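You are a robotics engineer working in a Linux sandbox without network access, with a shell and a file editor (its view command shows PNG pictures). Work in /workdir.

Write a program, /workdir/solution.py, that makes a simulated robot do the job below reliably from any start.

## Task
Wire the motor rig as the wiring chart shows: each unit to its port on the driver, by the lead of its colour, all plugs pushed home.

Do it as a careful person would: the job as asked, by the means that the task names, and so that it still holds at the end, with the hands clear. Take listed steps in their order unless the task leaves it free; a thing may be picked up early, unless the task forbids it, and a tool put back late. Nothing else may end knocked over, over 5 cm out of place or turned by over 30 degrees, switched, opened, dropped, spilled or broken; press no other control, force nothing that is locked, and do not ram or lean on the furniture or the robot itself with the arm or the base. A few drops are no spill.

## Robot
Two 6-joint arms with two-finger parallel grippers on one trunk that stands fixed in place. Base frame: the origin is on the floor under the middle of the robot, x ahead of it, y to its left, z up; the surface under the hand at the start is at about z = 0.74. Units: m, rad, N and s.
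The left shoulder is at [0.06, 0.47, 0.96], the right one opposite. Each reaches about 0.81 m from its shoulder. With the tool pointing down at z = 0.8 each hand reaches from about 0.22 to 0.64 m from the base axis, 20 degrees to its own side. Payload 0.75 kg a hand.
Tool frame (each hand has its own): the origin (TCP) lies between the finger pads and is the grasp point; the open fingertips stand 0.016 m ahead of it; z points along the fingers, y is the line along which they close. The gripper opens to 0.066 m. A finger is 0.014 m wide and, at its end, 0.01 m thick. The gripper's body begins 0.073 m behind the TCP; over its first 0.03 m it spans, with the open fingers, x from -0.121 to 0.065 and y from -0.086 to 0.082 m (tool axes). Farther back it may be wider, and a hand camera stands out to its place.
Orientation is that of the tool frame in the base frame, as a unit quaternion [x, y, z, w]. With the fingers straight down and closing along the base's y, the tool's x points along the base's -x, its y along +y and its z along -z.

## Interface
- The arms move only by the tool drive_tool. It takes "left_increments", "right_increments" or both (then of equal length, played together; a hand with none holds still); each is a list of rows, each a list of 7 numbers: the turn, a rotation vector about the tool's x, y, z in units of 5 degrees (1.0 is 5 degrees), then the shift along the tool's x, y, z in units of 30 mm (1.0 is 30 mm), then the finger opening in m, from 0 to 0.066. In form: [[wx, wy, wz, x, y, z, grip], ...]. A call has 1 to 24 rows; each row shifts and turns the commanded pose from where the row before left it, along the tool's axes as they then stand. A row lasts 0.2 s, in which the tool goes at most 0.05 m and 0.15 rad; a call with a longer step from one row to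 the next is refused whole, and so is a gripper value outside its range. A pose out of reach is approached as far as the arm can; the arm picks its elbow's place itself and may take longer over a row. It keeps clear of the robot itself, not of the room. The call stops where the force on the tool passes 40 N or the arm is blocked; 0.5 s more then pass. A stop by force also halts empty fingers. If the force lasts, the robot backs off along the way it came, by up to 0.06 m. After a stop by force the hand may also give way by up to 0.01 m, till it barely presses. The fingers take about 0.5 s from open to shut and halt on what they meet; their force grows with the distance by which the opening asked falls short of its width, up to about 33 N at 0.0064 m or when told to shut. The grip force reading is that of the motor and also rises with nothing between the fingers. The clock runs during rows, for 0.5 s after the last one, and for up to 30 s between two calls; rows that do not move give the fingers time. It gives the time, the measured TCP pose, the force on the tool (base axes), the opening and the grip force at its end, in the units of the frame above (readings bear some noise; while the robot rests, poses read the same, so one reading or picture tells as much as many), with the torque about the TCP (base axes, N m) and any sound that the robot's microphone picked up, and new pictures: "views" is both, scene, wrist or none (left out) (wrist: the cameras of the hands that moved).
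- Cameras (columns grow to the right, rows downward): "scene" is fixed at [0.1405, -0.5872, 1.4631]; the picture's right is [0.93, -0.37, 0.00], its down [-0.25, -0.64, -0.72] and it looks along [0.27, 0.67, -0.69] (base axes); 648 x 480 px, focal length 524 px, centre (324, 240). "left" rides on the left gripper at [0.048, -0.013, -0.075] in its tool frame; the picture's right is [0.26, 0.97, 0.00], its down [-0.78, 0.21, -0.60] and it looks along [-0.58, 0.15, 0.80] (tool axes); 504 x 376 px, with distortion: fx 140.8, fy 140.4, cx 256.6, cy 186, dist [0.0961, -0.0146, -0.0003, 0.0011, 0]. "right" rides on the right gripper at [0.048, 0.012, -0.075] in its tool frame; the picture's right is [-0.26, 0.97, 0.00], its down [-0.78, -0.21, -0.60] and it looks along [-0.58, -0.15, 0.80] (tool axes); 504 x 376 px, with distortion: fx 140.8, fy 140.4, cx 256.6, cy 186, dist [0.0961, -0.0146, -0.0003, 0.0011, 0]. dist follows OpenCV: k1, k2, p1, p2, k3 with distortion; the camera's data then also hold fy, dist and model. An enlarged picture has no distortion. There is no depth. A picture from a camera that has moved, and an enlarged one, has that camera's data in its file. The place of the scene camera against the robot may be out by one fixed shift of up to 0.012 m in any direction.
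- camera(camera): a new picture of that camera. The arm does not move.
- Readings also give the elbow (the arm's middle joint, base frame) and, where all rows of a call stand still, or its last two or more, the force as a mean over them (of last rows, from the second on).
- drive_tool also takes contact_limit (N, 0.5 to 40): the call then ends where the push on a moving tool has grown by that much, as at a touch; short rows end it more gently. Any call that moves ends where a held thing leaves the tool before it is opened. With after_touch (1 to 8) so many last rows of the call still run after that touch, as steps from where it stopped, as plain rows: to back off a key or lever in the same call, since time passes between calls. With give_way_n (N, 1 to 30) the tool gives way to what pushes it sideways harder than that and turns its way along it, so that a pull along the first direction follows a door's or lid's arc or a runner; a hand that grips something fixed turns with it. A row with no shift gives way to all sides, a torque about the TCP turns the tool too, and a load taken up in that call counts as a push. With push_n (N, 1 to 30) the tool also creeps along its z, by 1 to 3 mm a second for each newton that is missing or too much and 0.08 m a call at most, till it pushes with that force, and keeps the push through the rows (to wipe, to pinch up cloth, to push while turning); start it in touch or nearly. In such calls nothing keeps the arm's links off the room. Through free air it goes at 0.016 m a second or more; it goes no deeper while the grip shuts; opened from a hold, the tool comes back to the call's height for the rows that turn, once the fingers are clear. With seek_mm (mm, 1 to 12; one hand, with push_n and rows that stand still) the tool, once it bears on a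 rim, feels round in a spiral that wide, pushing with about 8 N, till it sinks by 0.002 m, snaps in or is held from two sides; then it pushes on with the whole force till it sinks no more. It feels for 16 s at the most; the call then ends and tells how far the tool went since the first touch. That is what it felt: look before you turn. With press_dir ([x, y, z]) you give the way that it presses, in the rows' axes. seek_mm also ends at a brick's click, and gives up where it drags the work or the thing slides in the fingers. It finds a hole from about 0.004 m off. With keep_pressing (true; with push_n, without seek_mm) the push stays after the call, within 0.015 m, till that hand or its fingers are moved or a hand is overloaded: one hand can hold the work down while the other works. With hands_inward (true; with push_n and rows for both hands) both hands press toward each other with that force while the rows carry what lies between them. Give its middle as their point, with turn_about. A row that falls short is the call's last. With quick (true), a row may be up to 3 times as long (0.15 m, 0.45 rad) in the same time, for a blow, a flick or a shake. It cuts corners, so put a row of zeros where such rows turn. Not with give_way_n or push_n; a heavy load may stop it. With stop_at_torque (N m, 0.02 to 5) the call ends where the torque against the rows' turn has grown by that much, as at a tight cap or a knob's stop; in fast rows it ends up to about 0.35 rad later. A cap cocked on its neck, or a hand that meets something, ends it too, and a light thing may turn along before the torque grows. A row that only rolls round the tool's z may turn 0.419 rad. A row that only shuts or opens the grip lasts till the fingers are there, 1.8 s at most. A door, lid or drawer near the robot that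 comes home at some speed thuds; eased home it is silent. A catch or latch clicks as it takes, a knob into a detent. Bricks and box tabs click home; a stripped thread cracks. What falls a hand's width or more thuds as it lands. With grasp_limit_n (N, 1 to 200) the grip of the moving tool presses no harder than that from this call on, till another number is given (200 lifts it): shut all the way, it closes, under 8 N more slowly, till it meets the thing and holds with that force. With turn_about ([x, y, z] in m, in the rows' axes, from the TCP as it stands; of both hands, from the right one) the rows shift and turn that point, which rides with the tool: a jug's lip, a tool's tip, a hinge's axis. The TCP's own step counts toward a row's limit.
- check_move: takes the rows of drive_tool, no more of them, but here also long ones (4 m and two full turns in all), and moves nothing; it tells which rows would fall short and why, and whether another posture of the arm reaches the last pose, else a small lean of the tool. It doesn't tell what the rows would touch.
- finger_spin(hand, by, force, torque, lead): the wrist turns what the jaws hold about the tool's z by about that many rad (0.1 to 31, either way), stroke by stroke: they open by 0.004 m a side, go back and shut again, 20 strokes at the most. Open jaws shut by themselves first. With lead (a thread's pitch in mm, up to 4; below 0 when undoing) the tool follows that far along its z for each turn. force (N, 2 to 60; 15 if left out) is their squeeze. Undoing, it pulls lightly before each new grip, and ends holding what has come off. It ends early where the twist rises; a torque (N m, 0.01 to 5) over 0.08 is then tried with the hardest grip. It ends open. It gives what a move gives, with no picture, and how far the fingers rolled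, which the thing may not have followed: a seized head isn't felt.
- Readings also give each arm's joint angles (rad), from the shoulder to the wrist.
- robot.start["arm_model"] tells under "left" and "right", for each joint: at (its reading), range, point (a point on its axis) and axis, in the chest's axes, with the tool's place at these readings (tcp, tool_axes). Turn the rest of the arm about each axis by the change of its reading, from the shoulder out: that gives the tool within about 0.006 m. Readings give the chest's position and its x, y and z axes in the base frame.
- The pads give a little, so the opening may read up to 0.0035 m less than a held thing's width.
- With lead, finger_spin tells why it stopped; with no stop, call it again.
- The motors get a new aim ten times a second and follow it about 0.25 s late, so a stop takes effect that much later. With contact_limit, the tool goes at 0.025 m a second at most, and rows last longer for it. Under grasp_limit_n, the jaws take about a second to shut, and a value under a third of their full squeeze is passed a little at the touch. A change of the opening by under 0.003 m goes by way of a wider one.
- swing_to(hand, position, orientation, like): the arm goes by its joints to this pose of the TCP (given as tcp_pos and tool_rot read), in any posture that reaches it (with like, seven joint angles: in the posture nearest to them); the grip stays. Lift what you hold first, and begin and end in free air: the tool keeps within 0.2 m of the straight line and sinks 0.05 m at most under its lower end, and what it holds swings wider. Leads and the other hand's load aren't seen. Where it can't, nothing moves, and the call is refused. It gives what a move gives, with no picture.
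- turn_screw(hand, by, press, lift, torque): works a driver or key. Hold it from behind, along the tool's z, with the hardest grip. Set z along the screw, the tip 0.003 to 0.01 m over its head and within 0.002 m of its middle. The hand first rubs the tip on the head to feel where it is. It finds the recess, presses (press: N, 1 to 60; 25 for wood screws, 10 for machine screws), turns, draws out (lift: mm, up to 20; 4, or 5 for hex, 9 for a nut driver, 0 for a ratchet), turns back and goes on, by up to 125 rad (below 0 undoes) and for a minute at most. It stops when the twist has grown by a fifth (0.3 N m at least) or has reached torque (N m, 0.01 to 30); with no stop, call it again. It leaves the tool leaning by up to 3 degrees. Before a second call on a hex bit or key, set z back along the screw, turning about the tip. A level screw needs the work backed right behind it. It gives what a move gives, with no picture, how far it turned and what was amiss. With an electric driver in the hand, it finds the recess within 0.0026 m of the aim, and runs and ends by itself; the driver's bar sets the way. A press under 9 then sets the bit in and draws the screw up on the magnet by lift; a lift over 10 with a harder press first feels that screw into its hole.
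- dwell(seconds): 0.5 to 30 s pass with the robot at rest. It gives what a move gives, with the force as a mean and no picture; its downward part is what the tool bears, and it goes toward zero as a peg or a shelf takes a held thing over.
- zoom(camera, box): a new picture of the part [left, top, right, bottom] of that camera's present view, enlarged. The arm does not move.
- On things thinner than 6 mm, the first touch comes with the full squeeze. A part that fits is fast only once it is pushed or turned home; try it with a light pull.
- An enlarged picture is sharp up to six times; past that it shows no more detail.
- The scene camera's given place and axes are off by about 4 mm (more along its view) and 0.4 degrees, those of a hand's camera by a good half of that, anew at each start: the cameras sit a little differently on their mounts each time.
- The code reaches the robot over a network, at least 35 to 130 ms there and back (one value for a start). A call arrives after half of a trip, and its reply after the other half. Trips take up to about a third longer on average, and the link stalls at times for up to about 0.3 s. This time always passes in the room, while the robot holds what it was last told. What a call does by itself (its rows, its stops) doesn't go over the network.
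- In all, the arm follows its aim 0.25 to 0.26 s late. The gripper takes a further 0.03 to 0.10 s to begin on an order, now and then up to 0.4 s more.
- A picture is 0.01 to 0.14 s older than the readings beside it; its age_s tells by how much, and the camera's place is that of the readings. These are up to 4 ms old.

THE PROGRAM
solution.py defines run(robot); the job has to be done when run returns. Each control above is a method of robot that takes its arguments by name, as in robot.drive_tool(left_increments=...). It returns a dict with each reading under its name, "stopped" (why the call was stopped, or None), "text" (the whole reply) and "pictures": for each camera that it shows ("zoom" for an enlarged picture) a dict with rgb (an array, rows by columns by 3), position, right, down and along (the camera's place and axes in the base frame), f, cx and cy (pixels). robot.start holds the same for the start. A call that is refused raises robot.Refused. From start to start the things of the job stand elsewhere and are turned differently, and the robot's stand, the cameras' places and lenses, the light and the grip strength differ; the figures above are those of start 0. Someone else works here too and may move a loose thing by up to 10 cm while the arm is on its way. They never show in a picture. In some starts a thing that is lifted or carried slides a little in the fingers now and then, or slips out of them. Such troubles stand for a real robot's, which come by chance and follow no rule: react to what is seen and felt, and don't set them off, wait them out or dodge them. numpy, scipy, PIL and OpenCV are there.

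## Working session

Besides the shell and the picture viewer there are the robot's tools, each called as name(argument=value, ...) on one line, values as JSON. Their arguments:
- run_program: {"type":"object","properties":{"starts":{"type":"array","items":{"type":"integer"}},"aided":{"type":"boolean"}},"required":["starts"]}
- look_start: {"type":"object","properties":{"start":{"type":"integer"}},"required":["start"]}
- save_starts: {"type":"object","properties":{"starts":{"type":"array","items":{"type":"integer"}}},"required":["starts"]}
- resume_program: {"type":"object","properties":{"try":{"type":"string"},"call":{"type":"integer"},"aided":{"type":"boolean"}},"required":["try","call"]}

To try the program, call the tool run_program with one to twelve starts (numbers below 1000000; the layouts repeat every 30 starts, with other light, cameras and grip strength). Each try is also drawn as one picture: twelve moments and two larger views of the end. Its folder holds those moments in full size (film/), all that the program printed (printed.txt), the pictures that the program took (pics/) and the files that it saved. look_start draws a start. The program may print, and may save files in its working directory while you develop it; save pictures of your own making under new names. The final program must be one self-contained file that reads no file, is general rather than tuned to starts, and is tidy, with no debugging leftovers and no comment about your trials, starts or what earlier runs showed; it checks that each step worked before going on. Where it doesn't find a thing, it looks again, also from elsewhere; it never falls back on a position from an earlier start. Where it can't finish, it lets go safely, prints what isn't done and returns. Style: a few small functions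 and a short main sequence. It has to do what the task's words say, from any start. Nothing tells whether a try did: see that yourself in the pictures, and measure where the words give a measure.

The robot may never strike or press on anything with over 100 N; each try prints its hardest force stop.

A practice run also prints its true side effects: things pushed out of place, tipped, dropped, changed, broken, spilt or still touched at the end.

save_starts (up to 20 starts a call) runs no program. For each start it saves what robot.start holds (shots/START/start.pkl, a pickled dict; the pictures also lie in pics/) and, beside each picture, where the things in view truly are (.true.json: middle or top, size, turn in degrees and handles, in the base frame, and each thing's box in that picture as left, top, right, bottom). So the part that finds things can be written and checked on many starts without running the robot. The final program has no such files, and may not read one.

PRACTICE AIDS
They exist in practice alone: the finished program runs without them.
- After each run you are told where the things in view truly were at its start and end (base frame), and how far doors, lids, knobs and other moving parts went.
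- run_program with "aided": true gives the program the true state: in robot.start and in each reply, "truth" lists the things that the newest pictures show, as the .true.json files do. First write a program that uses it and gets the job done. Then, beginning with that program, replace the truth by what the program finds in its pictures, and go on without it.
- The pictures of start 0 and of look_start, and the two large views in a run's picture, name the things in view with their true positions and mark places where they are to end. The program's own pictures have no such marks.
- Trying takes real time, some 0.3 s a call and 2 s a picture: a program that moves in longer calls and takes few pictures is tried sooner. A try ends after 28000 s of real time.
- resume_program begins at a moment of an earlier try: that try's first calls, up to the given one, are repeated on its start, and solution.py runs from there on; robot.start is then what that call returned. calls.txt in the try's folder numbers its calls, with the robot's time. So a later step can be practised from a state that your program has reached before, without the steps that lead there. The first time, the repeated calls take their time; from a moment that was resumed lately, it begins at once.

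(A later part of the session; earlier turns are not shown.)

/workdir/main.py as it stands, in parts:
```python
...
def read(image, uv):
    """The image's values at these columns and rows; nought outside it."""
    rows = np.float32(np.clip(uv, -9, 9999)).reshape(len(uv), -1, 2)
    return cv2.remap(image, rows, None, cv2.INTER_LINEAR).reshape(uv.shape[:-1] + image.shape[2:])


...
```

```bash
cd /workdir && cat sm.py && cat devlog.py | head -150 && ls runs | tail -30
```

```text
import sys,glob,re
for d in sorted(glob.glob(f'/workdir/runs/{sys.argv[1]}*'),key=lambda d:int(d.split('start')[-1])):
    try: L=open(d+'/log.txt').read().split('\n')
    except OSError: print(d,'no log');continue
    rigs=[l for l in L if l.startswith('rig') and '[' in l]
    print('#####',d.split('/')[-1],[l[7:] for l in L if l.startswith('== end')],rigs[0][10:24] if rigs else '','wired',len([l for l in L if l.startswith('== call')][-1].split('wired')[1].split()) if any(l.startswith('== call') for l in L) else 0)
    line='';n='';plan=''
    def flush():
        if line and (len(sys.argv)>2 or re.search('!|pull|relay|none',line)): print(line)
    for l in L:
        if l.startswith('== call'): flush();line=l.split()[2];plan=''
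        if l.startswith('PLAN'): line+=l[4:];plan=l
        elif l.startswith('RE'):
            same=l.split()[-1][:5]==plan.split()[-1][:5] and l.split()[2:3]==plan.split()[2:3]
            line=(line[:line.rindex(plan[plan.index(' '):])] if same else line+' |')+l[2:];plan=l
        elif l.startswith('  lined'):
            e=eval(re.search(r'\[.*?\]',l)[0]);line+=' L'+('%s,%s'%tuple(e[1:]) if max(map(abs,e[1:]))>1.5 else '')
        elif l.startswith('  seated'):
            x=float(re.search(r'\[(.*?),',l)[1]);w=l.split();bad=x<-14.7 or float(w[-2])+0.5*float(w[-1])<0.9
            line+=f" !S{w[2]}:{x}/{w[-2]}/{w[-1]}" if bad else 'S'
        elif l.startswith('SETBACK'): line+=' !'+l[8:]
        elif l.startswith('STOPPED'): line+=' !'+l[8:].split('):')[-1][:45]
        elif l.startswith('SHORT'): line+=' !'+l[:90]
        elif l.startswith('  pulled'): line+=' o'+l.split()[1]
        elif 'heard: pop' in l or 'thud' in l: line+=' !'+l.split()[-1]
        elif l.startswith('  lay aside'): line+=' lay'+l[11:50].split(' pitch')[0]
        elif l.startswith('Traceback'): line+=' !CRASH'
    flush()
import cv2, resource, numpy as np, pickle, traceback, os, time, copy, sys
LOG=[]
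cv2.setNumThreads(1)
def _f(x):
    if isinstance(x,(np.floating,float)): return '%.4g'%x
    return str(x)
def log(*a): LOG.append(' '.join(_f(x) for x in a))
def mm(v): return np.round(1000*np.asarray(v,float),1).tolist()
def dg(v): return np.round(np.degrees(np.asarray(v,float)),1).tolist()
def desc(T): return '%s yaw %s pitch %s'%(mm(T[:3,3]),dg(np.arctan2(T[1,0],T[0,0])),dg(np.arcsin(T[2,0])))
class Proxy:
    def __init__(s,robot): s._r=robot; s.start=robot.start; s.n=0; s.Refused=robot.Refused
    def __getattr__(s,k):
        f=getattr(s._r,k)
        def g(**kw):
            r=f(**kw); s.n+=1; s.last=r
            for l in r.get('text','').split('\n'):
                if 'heard' in l: log('    TEXT',l)
            return r
        return g
def restore(g,d,n,robot=None):
    st=pickle.load(open(d+'/points.pkl','rb'))[n]
    job=g['Job']([],st['job']['wanted']);job.__dict__.update(st['job']);job.bench=g['Bench']()
    if 'maps' in st:
        job.bench.own={c:np.float32((cv2.imdecode(m,0) if m.ndim==1 else m)/255) for c,m in st['maps'].items()};job.bench.loose={c:[g['Plug'](*p) for p in v] for c,v in st['loose'].items()}
        job.bench.foreign={c:g['others'](job.bench.own,c) for c in job.bench.own}
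    for h in st['hands']:
        H=g['Hand'].__new__(g['Hand']);H.heard_pop=False;H.__dict__.update(h);H.robot=robot;H.lens=dict(H.lens,rgb=np.zeros((376,504,1),np.uint8));job.hands.append(H)
    return job
class Dev:
    def __init__(s): s.views=[];s.moves=[];s.points={};s.spots=[];s.cords=[]
    def begin(s,robot):
        s.__init__();LOG.clear();s.robot=Proxy(robot);s.t0=time.time();s.c0=time.process_time();return s.robot
    def resume(s,robot):
        if robot.start['time_s']>1 and os.path.exists('/workdir/resume.txt'):
            d,n=open('/workdir/resume.txt').read().split()
            robot.n=int(n)
            return restore(s.globals,d,int(n),robot)
    def checkpoint(s,job):
        log('== call',s.robot.n,'t',max(h.time for h in job.hands),'real',round(time.time()-s.t0),'cpu',round(time.process_time()-s.c0),'wired',' '.join(job.wired))
        open('log.txt','w').write('\n'.join(LOG)+'\n')
        hs=[{k:v for k,v in h.__dict__.items() if k!='robot'} for h in job.hands]
        for h in hs: h['lens']={k:v for k,v in h['lens'].items() if k!='rgb'}
        J={k:v for k,v in job.__dict__.items() if k not in('hands','bench')}
        s.points[s.robot.n]=copy.deepcopy(dict(job=J,hands=hs,maps={c:cv2.imencode('.png',np.uint8(255*m))[1] for c,m in job.bench.own.items()},loose={c:[tuple(p) for p in v] for c,v in job.bench.loose.items()}))
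    def view(s,hand,v):
        v.marks=[];v.n=s.robot.n;v.hand=hand.name;v.tag=sys._getframe(2).f_code.co_name;v.toolT=hand.tool(v.q);v.time=hand.time;v.opening=hand.opening;v.held=hand.held;s.flush();s.views.append(v)
        log('    look',v.n,v.tag,round(v.f))
    def flush(s):
        if s.views and not isinstance(s.views[-1],dict): s.views[-1]={k:x for k,x in s.views[-1].__dict__.items() if k not in('rgb','colours','fingers')}
        s.spots=[];s.cords=[]
    def plan(s,job,w,least,first):
        if first: log('  known',' '.join('%s(%.0f,%.0f,%.0f|%.2f)'%(c[0],1e3*p.pose[0,3],1e3*p.pose[1,3],np.degrees(np.arctan2(p.pose[1,0],p.pose[0,0])),p.sure) for c in job.bench.loose for p in job.bench.loose[c]))
        if not w: return log('PLAN none' if first else 'RE none')
        f=lambda T,k=0:'(%.0f,%.0f,%.0f)'%(1e3*T[0,3],1e3*T[1,3],np.degrees(np.arctan2(-T[0,1],T[1,1])))
        log('PLAN' if first else 'RE','%.1f'%w.cost,w.hand.name[0],w.plug.colour,f(w.plug.pose),'s%.2f'%w.plug.sure,'c%.1f'%job.bench.crowding(w.plug.pose,w.plug.colour),'t%.0f'%np.degrees(np.arccos(min(1,-w.grasp[2,2]))),'->',w.socket or ('relay'+f(w.grasp) if w.end is None else 'pull'+f(w.grasp)+f(w.end)))
    def mark(s,v,T): v.marks.append(T)
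    def move(s,h,start,q,speed,touching,push,rest,n):
        s.moves.append(dict(hand=h.name,start=start,goal=q,q=h.q,lead=h.lead(),speed=speed,touching=touching,push=push,rest=rest,n=n,tau=-h.chain(h.q)[1].T@np.r_[h.force,h.moment],fr=h.friction.copy(),tag=sys._getframe(2).f_code.co_name))
    def wrap(s,main):
        s.globals=main.__globals__
        def run(robot):
            try: main(robot)
            except Exception:
                log(traceback.format_exc());print(traceback.format_exc()[-600:])
            finally:
                log('== end call',s.robot.n,'real',round(time.time()-s.t0),'cpu',round(time.process_time()-s.c0),'MB',resource.getrusage(resource.RUSAGE_SELF).ru_maxrss//1000)
                open('log.txt','w').write('\n'.join(LOG)+'\n')
                s.flush();pickle.dump(s.views,open('views.pkl','wb'))
                pickle.dump(s.moves,open('moves.pkl','wb'));pickle.dump(s.points,open('points.pkl','wb'))
                print('real',round(time.time()-s.t0),'setbacks',sum(l.startswith('SETBACK') for l in LOG))
        return run
DEV=Dev()
017_start10
017_start11
017_start12
017_start13
017_start6
017_start7
017_start8
017_start9
018_start10
018_start12
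018_start6
018_start7
018_start8
018_start9
019_start12
019_start13
019_start2
019_start21
019_start26
019_start9
020_start11
020_start13
020_start14
020_start15
020_start16
020_start17
020_start18
020_start19
020_start20
020_start21
```

```bash
cd /workdir && python3 sm.py 020_start15 | cut -c1-220 | head -120; cat t_pl.py; cat tv.py
```

```text
##### 020_start15 ['call 969 real 1473 cpu 276 MB 199']  0.4695 -0.030 wired 9
206 11.3 l yellow (-103,-79,-0) s0.95 c8.7 t31 -> BASE | 8.9 l yellow (-105,-78,1) s0.56 c8.1 t8 -> pull(-219,-9,-89)(-150,110,-77) | 10.8 l yellow (-105,-78,1) s0.54 c8.1 t31 -> BASE | 11.6 r yellow (-106,-77,-4) s0.39 
221 10.4 l yellow (-104,-80,1) s0.75 c10.8 t8 -> pull(-211,-49,-58)(-191,51,-56) o0.0034
237 7.2 l yellow (-135,-52,-59) s0.80 c10.2 t8 -> pull(-190,80,-92)(-130,140,-92) o0.0033
253 7.1 l yellow (-124,-13,-63) s0.81 c8.1 t8 -> pull(-153,57,-70)(-150,157,-81) o0.0037
338 6.7 r yellow (-89,-49,74) s0.74 c5.2 t25 -> relay(-90,-53,74) lay [-130.0, -20.0, 7.0] yaw -0.0
358 4.5 r yellow (-130,-13,44) s0.93 c4.8 t8 -> pull(-160,-57,45)(-191,-97,54) ! the force on the tool changed by as much as  !the right arm was stopped
372 5.9 r yellow (-135,-19,51) s0.94 c0.7 t0 -> relay(-135,-19,51) lay [-190.0, -20.0, 7.0] yaw 0.9
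390 2.6 r yellow (-185,-14,61) s0.92 c0.4 t12 -> relay(-186,-16,61) lay [-160.0, -20.0, 7.0] yaw -0.0
409 2.9 r yellow (-172,-22,47) s0.98 c0.1 t0 -> relay(-172,-22,47) lay [-190.0, -20.0, 7.0] yaw 0.5
427 5.2 r yellow (-194,-24,70) s0.93 c2.7 t8 -> pull(-192,-60,-176)(-190,-122,93) o0.0032
445 6.9 r yellow (-163,-99,34) s0.82 c4.2 t8 -> pull(-178,-130,146)(-190,-191,74) | 5.7 r yellow (-164,-101,35) s0.80 c3.6 t12 -> relay(-166,-102,35) !something is under the fingers
459 6.8 r yellow (-165,-80,30) s0.92 c3.0 t8 -> pull(-184,-109,136)(-190,-170,74) | 2.7 r yellow (-166,-81,30) s0.92 c0.5 t12 -> relay(-168,-82,30) lay [-160.0, -20.0, 7.0] yaw 0.2
562 5.6 l blue (-170,221,102) s0.78 c7.9 t8 -> pull(-147,139,102)(-170,59,90) ! the force on the tool changed by as much as  !the left arm was stopped
617 3.0 r orange (-209,-268,4) s0.80 c0.5 t25 -> relay(-205,-268,-176) lay [-160.0, -200.0, 7.0] yaw -0.2
639 5.9 r orange (-160,-190,4) s0.93 c3.7 t8 -> pull(-211,-197,-173)(-209,-276,-120) o0.0033
657 10.3 r orange (-190,-244,54) s0.56 c7.0 t8 -> pull(-212,-280,-126)(-190,-340,-90) | 4.8 r orange (-198,-225,80) s0.75 c3.5 t25 -> 5 !the orange plug is not to be had where it was seen
673 7.4 r orange (-190,-244,54) s0.71 c6.2 t8 -> pull(-207,-390,-102)(-190,-450,-90) !SHORT ["row 2 (row 2: the arm would meet the robot's body; short by 0.004 m and 0.0 rad)"] !something is under the fingers
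682 8.5 r orange (-198,-224,79) s0.85 c3.3 t8 -> pull(-207,-276,-111)(-190,-316,-85) !SHORT ["row 2 (row 2: the arm would meet the robot's body; short by 0.004 m and 0.0 rad)"] !SHORT ["row 1 (row 1: the arm would meet t
699 4.7 r orange (-193,-281,89) s0.78 c5.4 t8 -> pull(-194,-327,93)(-190,-367,92) o0.0035
714 4.7 r orange (-191,-325,90) s0.69 c6.2 t8 -> pull(-192,-371,94)(-190,-411,91) o0.0035 !thud
740 none
750 noneSSSSS !S3:-15.3/0.99/1SSS !S5:-18.7/0.51/0S !SWRIST:-17.2/0.39/0S !SLAMP:-14.3/0.08/0.9
844 none
854 none
864 none
874 noneSSSSSSS !S5:-16.7/0.53/0S !SWRIST:-17.0/0.49/0S !SLAMP:-14.4/0.09/0.88
938 none
948 none
958 none
from tv import *
from main import *
import main,devlog,time
col={'red':(255,0,0),'orange':(255,128,0),'yellow':(255,255,0),'green':(0,200,0),'blue':(0,60,255),'white':(255,255,255)}
def draw(job,way,title=''):
    im=np.full(job.bench.places.shape,50.)
    for c,m in job.bench.own.items(): im=im*(1-m[...,None])+m[...,None]*col[c]
    im=cv2.resize(np.uint8(im[::-1,::-1]),None,fx=2,fy=2);o=job.bench.places[-1,-1]
    px=lambda P:np.int32((o-P)[...,1::-1]*1000+1)
    for P in DEV.cords: cv2.polylines(im,[px(P)],False,(255,0,255),1)
    for c in TINTS:
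        for p in job.bench.loose[c]: cv2.arrowedLine(im,*map(tuple,px(carry(p.pose,lattice((-14,24),[0]))).tolist()),(0,255,255),1)
    if way:
        for T in (way.grasp,way.end):
            if T is not None: cv2.polylines(im,[px(carry(T,lattice((-7,7),(-10,10),[16])[[0,1,3,2]]))],True,(0,255,0) if T is way.grasp else (255,150,150),2)
    cv2.putText(im,title,(3,295),0,0.5,(255,255,255),1,cv2.LINE_AA);return im
if __name__=='__main__':
  ims=[]
  for a in sys.argv[1:]:
    r,n,last=a.split(':');last=int(last);n=max(k for k in pickle.load(open(rd(r)+'/points.pkl','rb')) if k<=int(n));job=devlog.restore(vars(main),rd(r),n)
    for v in load(r,lambda d:d['tag'] in('survey','pick','approach') and (n-70 if r<'017' else n)<d['n']<=last).values(): job.note(v)
    DEV.cords=[];devlog.LOG.clear();t=time.time();way=job.plan(TINTS);print(a,round(time.time()-t,1),*devlog.LOG,sep=' ')
    ims.append(draw(job,way,a+' '+devlog.LOG[-1]))
  ims+=[ims[0]*0]*(len(ims)%2)
  cv2.imwrite('v/a.png',np.vstack([np.hstack(ims[i:i+2]) for i in range(0,len(ims),2)])[...,::-1])
import sys,pickle,cv2,numpy as np,glob,os
sys.path.insert(0,'/workdir')
import main
def rd(r): return r if '/' in r else sorted(glob.glob(f'/workdir/runs/{r}*'))[-1]
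def load(run,want=None):
    run=rd(run);V={}
    D=pickle.load(open(run+'/views.pkl','rb'))
    F=sorted(glob.glob(run+'/pics/*_zoom.png'),key=lambda f:int(os.path.basename(f).split('_')[0]))[-len(D):]
    for d,f in zip(D,F):
        if want is not None and not want(d): continue
        class H:
            wood=d['wood'];opening=d.get('opening',0.066 if d['n']<30 else 0.0105 if d['tag']=='in_hand' else 0.021)
            eye=lambda q:d['T'];tool=lambda q:d['toolT']
        v=main.View(dict(rgb=cv2.imread(f)[...,::-1].copy(),f=d['f'],cx=d['centre'][0]+.5,cy=d['centre'][1]+.5),H,d['q'])
        v.__dict__.update(d);V[d['n']]=v
    return V
def sheet(ims,cols=3,name='a',scale=1):
    ims=[cv2.resize(i,(int(504*scale),int(376*scale)),interpolation=cv2.INTER_AREA) for i in ims]
    ims+=[np.zeros_like(ims[0])]*(-len(ims)%cols)
    cv2.imwrite(f'/workdir/v/{name}.png',np.vstack([np.hstack(ims[i:i+cols]) for i in range(0,len(ims),cols)])[...,::-1])
def show(v,marks=True):
    im=np.uint8(255*(v.rgb/255)**0.8)
    for T in v.marks if marks else []:
        for prof in(main.BODY,main.RELIEF): cv2.polylines(im,[np.int32(main.outline(v,T,prof,10)[2]*16)],True,(0,255,0),1,cv2.LINE_AA,4)
    im=np.ascontiguousarray(im[::-1,::-1])
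    cv2.putText(im,f'{v.n} {v.hand} {v.tag} {v.time}',(3,18),0,0.6,(0,255,255),2);return im
if __name__=='__main__':
    V=load(sys.argv[1],lambda d:eval(sys.argv[2],{},d))
    sheet([show(v) for v in V.values()][:36],int(sys.argv[3]) if len(sys.argv)>3 else 3,scale=float(sys.argv[4]) if len(sys.argv)>4 else 1)
```

```bash
cd /workdir && python3 st.py 020 | cut -c1-200 | head -60; python3 sm.py 020 | cut -c1-260 | grep -v "^7[0-9][0-9] none" | head -120
```

```text
picks ok [0.0, 0.0, 0.0, 0.0, 0.0, 0.0, 0.0, 0.0, 0.0, 0.0, 0.0, 0.0, 0.0, 0.0, 0.0, 0.0, 0.0, 0.0, 0.0, 0.0, 0.0, 0.0, 0.0, 0.0, 0.0, 0.0, 0.0, 0.0, 0.0, 0.0, 0.0, 0.0, 0.0, 0.0, 0.0, 0.0, 0.0, 0.0, 
picks bad [(0.0, ['the green plug does not go into ']), (0.0, ['the right arm was stopped']), (0.2, ['something is under the fingers']), (1.1, ['the left arm was stopped']), (2.2, ['the left hand did 
fz [(3.5, -2.0), (3.5, -1.9), (3.5, -0.9), (3.5, 0.1), (3.6, -0.5), (3.7, -0.2), (3.8, -0.7), (3.9, -1.8)] [1.1 2.1 3. ]
2 1; 4 2; 1 1; 2 1; 2 2; 2 3; 3 3; 3 7; 2 2; 6 3; 2 2; 2 1; 3 7; 2 2; 4 4; 2 1; 2 1; 2 1; 3 2; 5 1; 2 1; 1 3; 3 1; 2 1; 3 2; 2 5; 2 2; 3 1; 0 6; 2 2; 3 12; 1 2; 3 1; 2 2; 3 2; 1 1; 5 0; 2 2; 1 1; 2 2;
{'3': '44 34 35 22 23 33 23 34 25 44 32 21 36 44 36', 'BASE': '12 33 22 11 11 12 02 21 22 32 21 22 22 22', 'GRIP': '22 22 22 12 12 22 22 32 21 22 22 12 22 22 22', '4': '54 44 64 23 23 65 64 45 44 25 5
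##### 020_start11 ['call 675 real 1024 cpu 162 MB 195']  0.5243 -0.076 wired 12
68 1.5 r yellow (-58,-103,-31) s0.98 c0.0 t25 -> relay(-62,-101,-31) lay [-190.0, 20.0, 7.0] yaw 0.2
229 3.9 r green (-67,-222,-1) s0.80 c9.4 t8 -> pull(-112,-222,-3)(-151,-222,0) o0.0034
244 1.8 r green (-102,-226,-4) s0.96 c0.0 t25 -> LAMP !the green plug does not go into socket LAMP lay [-100.0, -140.0, 7.0] yaw -0.7 !SLAMP:-15.5/0.43/0
372 0.0 l red (-63,189,22) s0.98 c0.2 t25 -> BATTERY !something is under the fingers
416 7.2 l red (-42,170,-69) s0.58 c5.0 t8 -> pull(-132,243,17)(-191,264,-32) o0.0032
435 7.6 l red (-36,206,-4) s0.64 c0.0 t8 -> pull(-161,220,-15)(-191,260,-19) o0.0031
451 5.0 l red (-47,240,11) s0.68 c9.5 t8 -> pull(-141,226,4)(-231,246,-2) o0.0031
539 4.0 r orange (-136,-254,-4) s0.86 c7.8 t8 -> pull(-178,-241,-42)(-231,-242,-7) o0
554 4.5 r orange (-136,-253,-4) s0.80 c7.4 t8 -> pull(-190,-225,-59)(-231,-205,-27) o0.0033
##### 020_start13 ['call 577 real 869 cpu 139 MB 201']  0.5309 -0.019 wired 12
65 6.1 r yellow (-85,-93,-38) s0.88 c1.9 t8 -> pull(-121,-65,-36)(-171,-65,-17) | 1.5 r yellow (-83,-91,-38) s0.92 c0.0 t25 -> relay(-86,-88,-38) ! the force on the tool passed its limit at 40 !the right arm was stopped
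82 4.1 r yellow (-84,-92,-36) s0.88 c0.0 t8 -> pull(-119,-63,-36)(-171,-64,-18) o0.0031
308 5.1 r orange (-92,-282,-47) s0.91 c5.1 t25 -> WRIST | 6.5 r orange (-92,-282,-47) s0.85 c12.1 t8 -> pull(-178,-165,-61)(-130,-85,-79) o0.003
468 14.9 l red (-58,144,-42) s0.59 c11.6 t25 -> 1 | 5.3 l red (-58,144,-40) s0.93 c12.6 t8 -> pull(-131,205,-40)(-151,265,-53) o0.0033
##### 020_start14 ['call 1127 real 1460 cpu 281 MB 198']  0.5246 -0.026 wired 12
66 7.5 r white (-56,69,58) s0.93 c9.1 t8 -> pull(-79,30,62)(-131,10,38) o0.0033
81 -0.9 l yellow (-103,-54,-27) s0.72 c0.0 t31 -> BASE !thud LS
190 5.9 r orange (-88,-256,32) s0.95 c5.0 t8 -> pull(-126,-280,27)(-171,-260,3) | -1.1 r orange (-89,-257,31) s0.96 c0.6 t19 -> 5 LS
300 4.1 r green (-165,-139,6) s0.58 c10.6 t8 -> pull(-206,-154,44)(-251,-174,22) o0.0031
315 4.5 r green (-215,-152,64) s0.95 c2.5 t8 -> pull(-234,-193,71)(-251,-233,66) o0.0033
448 9.8 l blue (-58,245,2) s0.35 c8.3 t25 -> ELBOW | 6.3 l blue (-57,242,24) s0.68 c13.4 t8 -> pull(-175,163,51)(-171,63,58) o0.0032
505 none
514 noneSSSSSSSS !S6:-13.4/0.47/0S !SGRIP:-15.8/0.85/1SS
593 4.8 r green (-236,-194,65) s0.84 c2.3 t8 -> pull(-254,-236,76)(-250,-296,82) o0.0031
608 6.5 r green (-236,-194,65) s0.82 c2.3 t19 -> 6 | none !the green plug is not to be had where it was seen
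624 none
634 noneSSSSSSSS !S6:-21.5/0.37/0SSS
697 none
707 9.5 r green (-20,-339,-0) s0.00 c2.8 t8 -> pull(-83,-325,36)(-171,-344,2) !pop o0.0031SSSSSSSSSS !SLAMP:-21.5/0.48/0
825 none
835 noneSSSSSSSS !S6:-15.9/0.52/0SSS
897 none
907 9.9 r green (-20,-324,-0) s0.00 c0.0 t8 -> pull(-117,-345,60)(-191,-324,0) !pop o0.0032SSSSSSSSSS !SLAMP:-20.3/0.49/0
1030 none
##### 020_start15 ['call 969 real 1473 cpu 276 MB 199']  0.4695 -0.030 wired 9
206 11.3 l yellow (-103,-79,-0) s0.95 c8.7 t31 -> BASE | 8.9 l yellow (-105,-78,1) s0.56 c8.1 t8 -> pull(-219,-9,-89)(-150,110,-77) | 10.8 l yellow (-105,-78,1) s0.54 c8.1 t31 -> BASE | 11.6 r yellow (-106,-77,-4) s0.39 c7.8 t8 -> pull(-150,-77,-6)(-171,-16,-4
221 10.4 l yellow (-104,-80,1) s0.75 c10.8 t8 -> pull(-211,-49,-58)(-191,51,-56) o0.0034
237 7.2 l yellow (-135,-52,-59) s0.80 c10.2 t8 -> pull(-190,80,-92)(-130,140,-92) o0.0033
253 7.1 l yellow (-124,-13,-63) s0.81 c8.1 t8 -> pull(-153,57,-70)(-150,157,-81) o0.0037
338 6.7 r yellow (-89,-49,74) s0.74 c5.2 t25 -> relay(-90,-53,74) lay [-130.0, -20.0, 7.0] yaw -0.0
358 4.5 r yellow (-130,-13,44) s0.93 c4.8 t8 -> pull(-160,-57,45)(-191,-97,54) ! the force on the tool changed by as much as  !the right arm was stopped
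372 5.9 r yellow (-135,-19,51) s0.94 c0.7 t0 -> relay(-135,-19,51) lay [-190.0, -20.0, 7.0] yaw 0.9
390 2.6 r yellow (-185,-14,61) s0.92 c0.4 t12 -> relay(-186,-16,61) lay [-160.0, -20.0, 7.0] yaw -0.0
409 2.9 r yellow (-172,-22,47) s0.98 c0.1 t0 -> relay(-172,-22,47) lay [-190.0, -20.0, 7.0] yaw 0.5
427 5.2 r yellow (-194,-24,70) s0.93 c2.7 t8 -> pull(-192,-60,-176)(-190,-122,93) o0.0032
445 6.9 r yellow (-163,-99,34) s0.82 c4.2 t8 -> pull(-178,-130,146)(-190,-191,74) | 5.7 r yellow (-164,-101,35) s0.80 c3.6 t12 -> relay(-166,-102,35) !something is under the fingers
459 6.8 r yellow (-165,-80,30) s0.92 c3.0 t8 -> pull(-184,-109,136)(-190,-170,74) | 2.7 r yellow (-166,-81,30) s0.92 c0.5 t12 -> relay(-168,-82,30) lay [-160.0, -20.0, 7.0] yaw 0.2
562 5.6 l blue (-170,221,102) s0.78 c7.9 t8 -> pull(-147,139,102)(-170,59,90) ! the force on the tool changed by as much as  !the left arm was stopped
617 3.0 r orange (-209,-268,4) s0.80 c0.5 t25 -> relay(-205,-268,-176) lay [-160.0, -200.0, 7.0] yaw -0.2
639 5.9 r orange (-160,-190,4) s0.93 c3.7 t8 -> pull(-211,-197,-173)(-209,-276,-120) o0.0033
657 10.3 r orange (-190,-244,54) s0.56 c7.0 t8 -> pull(-212,-280,-126)(-190,-340,-90) | 4.8 r orange (-198,-225,80) s0.75 c3.5 t25 -> 5 !the orange plug is not to be had where it was seen
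673 7.4 r orange (-190,-244,54) s0.71 c6.2 t8 -> pull(-207,-390,-102)(-190,-450,-90) !SHORT ["row 2 (row 2: the arm would meet the robot's body; short by 0.004 m and 0.0 rad)"] !something is under the fingers
682 8.5 r orange (-198,-224,79) s0.85 c3.3 t8 -> pull(-207,-276,-111)(-190,-316,-85) !SHORT ["row 2 (row 2: the arm would meet the robot's body; short by 0.004 m and 0.0 rad)"] !SHORT ["row 1 (row 1: the arm would meet the robot's body; short by 0.012 m and 0.
699 4.7 r orange (-193,-281,89) s0.78 c5.4 t8 -> pull(-194,-327,93)(-190,-367,92) o0.0035
714 4.7 r orange (-191,-325,90) s0.69 c6.2 t8 -> pull(-192,-371,94)(-190,-411,91) o0.0035 !thud
844 none
854 none
864 none
874 noneSSSSSSS !S5:-16.7/0.53/0S !SWRIST:-17.0/0.49/0S !SLAMP:-14.4/0.09/0.88
938 none
948 none
958 none
##### 020_start16 ['call 781 real 1227 cpu 207 MB 211']  0.5083 -0.135 wired 12
178 7.3 r yellow (-132,-97,113) s0.69 c4.8 t8 -> pull(-111,-159,96)(-231,-138,22) | 4.0 r yellow (-108,-79,69) s0.95 c4.9 t19 -> 3 LS
220 10.2 r yellow (-136,-99,140) s0.31 c10.8 t8 -> pull(-92,-141,84)(-251,-100,0) ! the force on the tool changed by as much as  !the right arm was stopped !pop
234 -2.0 r green (-49,-57,22) s0.97 c0.0 t25 -> LAMP LSSSSSS !SGRIP:-15.3/0.49/0S
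394 7.0 r yellow (-115,-84,121) s0.64 c8.3 t8 -> pull(-96,-125,105)(-231,-124,19) o0.0034
409 3.9 r yellow (-164,-101,12) s0.39 c5.0 t8 -> pull(-205,-112,38)(-251,-111,7) o0.0031
425 4.7 r yellow (-191,-88,49) s0.70 c2.9 t8 -> pull(-222,-117,39)(-210,-177,78) o0.0036
441 4.8 r yellow (-188,-125,81) s0.35 c1.7 t8 -> pull(-198,-166,71)(-170,-206,103) o0.0032
457 6.1 r yellow (-165,-144,119) s0.82 c3.7 t8 -> pull(-148,-184,77)(-150,-224,100) o0.0032
479 6.8 r yellow (-141,-172,74) s0.58 c2.8 t25 -> relay(-142,-176,74) lay [-190.0, 80.0, 11.2] yaw -0.5
570 3.1 l blue (-125,313,77) s0.96 c1.6 t25 -> relay(-126,308,77) lay [-130.0, 120.0, 7.0] yaw -0.8
625 4.1 r orange (-59,-297,24) s0.52 c6.6 t8 -> pull(-99,-319,28)(-171,-298,0) o0.0028
676 6.3 r orange (-89,-280,-39) s0.80 c10.1 t8 -> pull(-166,-184,-63)(-171,-104,-65) o0.0028
##### 020_start17 ['call 583 real 832 cpu 143 MB 200']  0.5187 -0.024 wired 12
32 3.9 l white (-52,88,-5) s0.91 c0.4 t25 -> relay(-57,88,-5) | 2.6 l white (-53,88,-4) s0.98 c0.0 t25 -> 4 LS
69 1.5 l white (-48,130,32) s0.98 c0.0 t25 -> relay(-51,127,32) lay [-190.0, 60.0, 7.0] yaw -0.4
385 4.1 r green (-71,-180,40) s0.86 c11.3 t8 -> pull(-108,-208,38)(-171,-187,4) o0.0032
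433 5.0 l red (-174,104,16) s0.42 c8.5 t8 -> pull(-218,90,22)(-251,70,24) o0.0031
##### 020_start18 ['call 801 real 1117 cpu 184 MB 201']  0.5135 -0.040 wired 12
134 4.2 r yellow (-58,-62,-18) s0.70 c6.3 t8 -> pull(-100,-46,-23)(-171,-46,-8) o0.0032
149 4.1 r yellow (-118,-66,-42) s0.85 c4.1 t8 -> pull(-147,-31,-51)(-191,-32,-25) o0.0029
352 0.9 l red (-65,217,14) s0.98 c2.2 t25 -> BATTERY !pop !the left hand did not get there lay [-160.0, 280.0, 7.0] yaw -0.1 !SBATTERY:-17.0/0.49/0 !SBASE:-16.8/0.49/0SSSSSSSS
540 4.4 r green (-114,-170,25) s0.49 c7.9 t8 -> pull(-164,-194,25)(-231,-174,2) o0.0001
556 4.6 r green (-114,-169,30) s0.66 c9.6 t8 -> pull(-183,-200,24)(-231,-220,24) o0
572 4.8 r green (-132,-128,18) s0.60 c6.9 t8 -> pull(-193,-151,18)(-231,-211,40) o0
587 5.0 r green (-114,-169,29) s0.80 c10.4 t8 -> pull(-201,-208,22)(-231,-249,34) o0
602 5.2 r green (-134,-128,20) s0.74 c8.1 t8 -> pull(-214,-159,22)(-231,-239,49) o0.0031
652 10.8 r green (-105,-182,-26) s0.59 c11.3 t8 -> pull(-162,-149,-35)(-231,-170,-6) o0
667 8.4 r green (-106,-186,-22) s0.77 c12.5 t8 -> pull(-203,-90,-75)(-150,10,-77) ! the force on the tool changed by as much as  !the right arm was stopped
716SS !SELBOW:-14.9/0.99/1SSSSSSSSSSS
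##### 020_start19 ['call 619 real 940 cpu 163 MB 198'] 0.4759 0.0857  wired 12
155 4.2 l white (-72,79,31) s0.89 c0.7 t25 -> relay(-75,76,31) | 4.4 l white (-73,76,30) s0.87 c3.1 t8 -> pull(-121,48,32)(-191,28,22) o0.0029
245 11.2 l red (-87,193,21) s0.82 c10.9 t8 -> pull(-191,123,60)(-171,23,64) o0.0006
260 8.1 l red (-87,193,22) s0.78 c7.5 t8 -> pull(-178,141,44)(-171,61,58) | 3.8 l red (-88,192,22) s0.94 c5.5 t19 -> BATTERY LS
369 0.8 l blue (-110,271,-4) s0.80 c1.1 t19 -> 2 ! the force on the tool passed its limit at 40 !the left arm was stopped
450 5.0 l green (-122,-131,-18) s0.60 c11.4 t8 -> pull(-164,-115,-24)(-211,-15,-53) ! the force on the tool changed by as much as  !the left arm was stopped
535SSSSSSSSS !SWRIST:-14.8/0.99/1SSSS
##### 020_start20 ['call 603 real 920 cpu 142 MB 197']  0.5109 -0.037 wired 12
134 4.2 r yellow (-97,-87,-40) s0.80 c6.2 t8 -> pull(-130,-56,-44)(-191,-56,-18) o0
149 4.5 r yellow (-97,-87,-40) s0.93 c6.3 t8 -> pull(-144,-42,-45)(-191,-22,-34) o0
165 4.9 r yellow (-97,-87,-40) s0.87 c6.7 t8 -> pull(-158,-28,-47)(-211,-8,-34) o0.0032
289 4.5 l red (-103,132,-39) s0.71 c7.9 t8 -> pull(-140,159,-24)(-211,139,-3) o0.0031
450 6.1 r green (-114,-149,-79) s0.40 c10.2 t8 -> pull(-177,-60,-17)(-231,61,-61) ! the force on the tool changed by as much as  !the right arm was stopped
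498 4.5 r green (-96,-171,-77) s0.68 c8.4 t8 -> pull(-108,-127,-67)(-131,-87,-68) o0.0032
##### 020_start21 ['call 590 real 869 cpu 132 MB 198']  0.4697  0.016 wired 12
368 4.7 r green (-127,-124,56) s0.67 c10.3 t8 -> pull(-154,-172,66)(-191,-232,59) o0.0029
453 7.8 l red (-95,38,-37) s0.43 c13.1 t8 -> pull(-178,161,-83)(-170,261,-71) o0.0031
468 6.4 l red (-160,90,-64) s0.92 c6.1 t19 -> 1 | 5.8 l red (-161,92,-62) s0.80 c7.6 t8 -> pull(-201,168,-66)(-210,288,-76) !SHORT ["row 2 (row 2: the arm would meet the robot's body; short by 0.006 m and 0.0 rad)"] o0.0029
522S !SBASE:-18.2/0.99/1SSSSSSSSSSS
```

```bash
cd /workdir && grep -n -B7 -A3 "STOPPED.*40" runs/020_start13/log.txt runs/020_start19/log.txt | cut -c1-230 | sed 's/runs.020_start//'; grep -h "  shut" runs/020_start*/log.txt | awk '{print $2,$3,$6}' | tr -d ']' | sort -k3 -n | tail -12 | tr '\n' ';'
```

```text
13/log.txt-157-    spot yellow [-82.7, -90.7, 5.6] yaw -38.1 pitch -0.9 0.93 [0.99 0.4 ]
13/log.txt-158-    spot green [-62.3, -144.8, 6.7] yaw -31.5 pitch -3.0 0.64 [0.64 0.38]
13/log.txt-159-RE 1.5 r yellow (-83,-91,-38) s0.92 c0.0 t25 -> relay(-86,-88,-38)
13/log.txt-160-    move r [15.0, -7.8, -33.2] to [-94.7, -81.4, 38.2] left [0.3, 0.6, 0.2] [0.0, -0.4, -0.3] F [-4.1, -5.1, 1.9]
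13/log.txt-161-    move r [5.0, -3.0, -12.5] to [-90.0, -85.0, 25.5] left [-1.2, 0.3, -0.4] [0.3, -0.1, -0.0] F [-2.8, -3.7, 2.4]
13/log.txt-162-    move r [2.8, -2.9, -11.3] to [-86.0, -88.1, 14.6] left [-1.5, -1.7, -1.5] [-0.3, 0.4, 0.0] F [0.6, 1.5, 1.2]
13/log.txt-163-    move r [-1.5, -1.7, -3.5] to [-86.0, -88.1, 12.6] left [-1.5, -1.0, -1.6] [-0.2, 0.4, 0.1] F [-2.1, -2.1, 5.4]
13/log.txt:164:STOPPED stopped in row 1 (right hand): the force on the tool passed its limit at 40 N (the readings are from after the stop); the commanded pose is now the measured one [-0.2, -1.6, 0.3]
13/log.txt-165-SETBACK the right arm was stopped
13/log.txt-166-    move r [-8.0, 0.0, 45.0] to [-92.8, -87.9, 59.3] left [0.5, 0.3, 2.8] [0.2, -0.2, 0.2] F [5.4, 5.8, -3.2]
13/log.txt-167-    move r [0.0, 0.0, 63.4] to [-93.3, -88.2, 120.0] left [1.0, 0.2, 2.3] [0.3, -0.1, 0.2] F [0.3, -1.1, -3.0]
--
19/log.txt-662-    look 373 approach 326
19/log.txt-663-    spot blue [-106.6, 314.6, 6.0] yaw -3.8 pitch 0.6 0.96 [0.92 0.5 ]
19/log.txt-664-    spot blue [-109.8, 271.0, 5.4] yaw -4.1 pitch 0.2 0.94 [0.85 0.54]
19/log.txt-665-RE 0.8 l blue (-110,271,-4) s0.80 c1.1 t19 -> 2
19/log.txt-666-    move l [8.7, 3.0, -35.3] to [-121.1, 267.8, 39.7] left [-0.4, -0.5, -0.2] [-0.0, -0.1, -0.0] F [-3.1, 1.9, 2.9]
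19/log.txt-667-    move l [3.9, 0.7, -13.4] to [-116.8, 269.0, 26.4] left [-0.6, -0.5, -0.3] [0.0, -0.0, -0.2] F [-1.1, 1.0, 2.5]
19/log.txt-668-    move l [3.1, 0.6, -11.6] to [-113.0, 270.1, 15.1] left [0.9, 1.1, -0.2] [-0.0, 0.0, -0.0] F [-6.9, 1.1, 7.7]
19/log.txt:669:STOPPED stopped in row 1 (left hand): the force on the tool passed its limit at 40 N (the readings are from after the stop); the commanded pose is now the measured one [1.3, -2.3, 3.8]
19/log.txt-670-SETBACK the left arm was stopped
19/log.txt-671-    move l [-8.0, 0.0, 45.0] to [-121.7, 270.7, 60.3] left [-0.5, 0.9, -0.9] [0.2, 0.1, -0.1] F [3.2, -2.1, -4.0]
19/log.txt-672-    move l [0.0, 0.0, 58.9] to [-121.2, 269.8, 120.0] left [0.4, 0.0, 0.2] [-0.0, 0.1, 0.1] F [-0.9, -0.1, -3.3]
0.0107 0.3 7.3;0.0105 -1.7 7.8;0.0131 -1 7.9;0.0108 0.5 8.1;0.0107 -0 8.2;0.0131 -1.1 8.4;0.0106 0.2 10.0;0.0102 0.8 12.5;0.0174 -0.2 13.3;0.0106 -0.9 13.4;0.0166 -0.4 13.6;0.0111 0.6 18.1;
```

```bash
cd /workdir && cat > t_fz.py <<'E'
import glob,re,sys,numpy as np
R=[]
for f in glob.glob(f'runs/{sys.argv[1]}*/log.txt'):
    L=open(f).read().split('\n')
    for i,l in enumerate(L):
        if l.startswith('  shut') or 'limit at 40' in l:
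            ms=[m for m in L[i-4:i] if m.startswith('    move')]
            if len(ms)<3: continue
            F=[eval(m.split(' F ')[1])[2] for m in ms]; to=[eval(re.findall(r'\[.*?\]',m)[1])[2] for m in ms]; left=eval(re.findall(r'\[.*?\]',ms[-1])[2])[2]
            if to[-1]>30: continue
            extra=abs(to[-1]-to[-2]+2)<0.2
            if 'shut' in l: w=l.split(); R.append((float(w[1]),float(w[2]),F[-1],F[-3],eval(l[l.index('['):])[2],extra))
            else: R.append((-1,-left-2*extra,F[-1],F[-3],40,extra))
R=np.array(R);print(len(R))
for name,S in (('plug',R[(R[:,0]>0.008)|(R[:,0]<0)]),('cord',R[(R[:,0]<0.008)&(R[:,0]>=0)])):
  for lo,hi in((-9,0),(0,2),(2,4),(4,6),(6,9),(9,99)):
    s=S[(S[:,2]>=lo)&(S[:,2]<hi)]
    if len(s): print(name,lo,hi,len(s),'short',np.percentile(s[:,1],[10,50,90]).round(1),'after',np.percentile(s[:,4],[10,50,90,100]).round(1),'extra',int(s[:,5].sum()),'empty',int((s[:,0]<0.001).sum()))
E
python3 t_fz.py 020; grep -h "in hand" runs/020_start*/log.txt | python3 -c "
import sys,re,numpy as np
R=np.array([eval(re.findall(r'\[.*?\]',l)[0]) for l in sys.stdin]);print(np.percentile(R,[1,10,50,90,99],axis=0).round(1))"
```

```text
192
plug 0 2 15 short [-0.9  0.1  0.6] after [1.  2.4 4.6 7.9] extra 1 empty 0
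plug 2 4 41 short [-0.5  0.3  1.2] after [ 0.3  2.   5.6 13.4] extra 3 empty 0
plug 4 6 14 short [-0.2  0.8  1.8] after [ 0.6  4.2 12.  40. ] extra 2 empty 1
plug 6 9 28 short [0.1 1.3 2.6] after [-0.3  0.8  8.  40. ] extra 17 empty 1
plug 9 99 44 short [1.  2.4 4.6] after [-0.5  0.8  5.2 18.1] extra 37 empty 0
cord 0 2 13 short [-1.5 -0.3  0.8] after [0.6 1.3 1.9 2.9] extra 0 empty 1
cord 2 4 26 short [-2.  -0.4  0.7] after [0.5 1.8 2.7 6.9] extra 3 empty 4
cord 4 6 7 short [-1.4 -0.7  0.5] after [1.1 2.6 5.8 6.6] extra 2 empty 0
cord 6 9 1 short [-1.7 -1.7 -1.7] after [2.2 2.2 2.2 2.2] extra 0 empty 0
cord 9 99 3 short [1.3 1.5 4.5] after [-0.1  0.9  4.3  5.2] extra 3 empty 0
[[-3.6 -3.4  8.3]
 [-1.4 -1.8  9.7]
 [ 0.4  0.5 11.2]
 [ 2.4  2.3 13.2]
 [ 4.6  2.6 16.4]]
```

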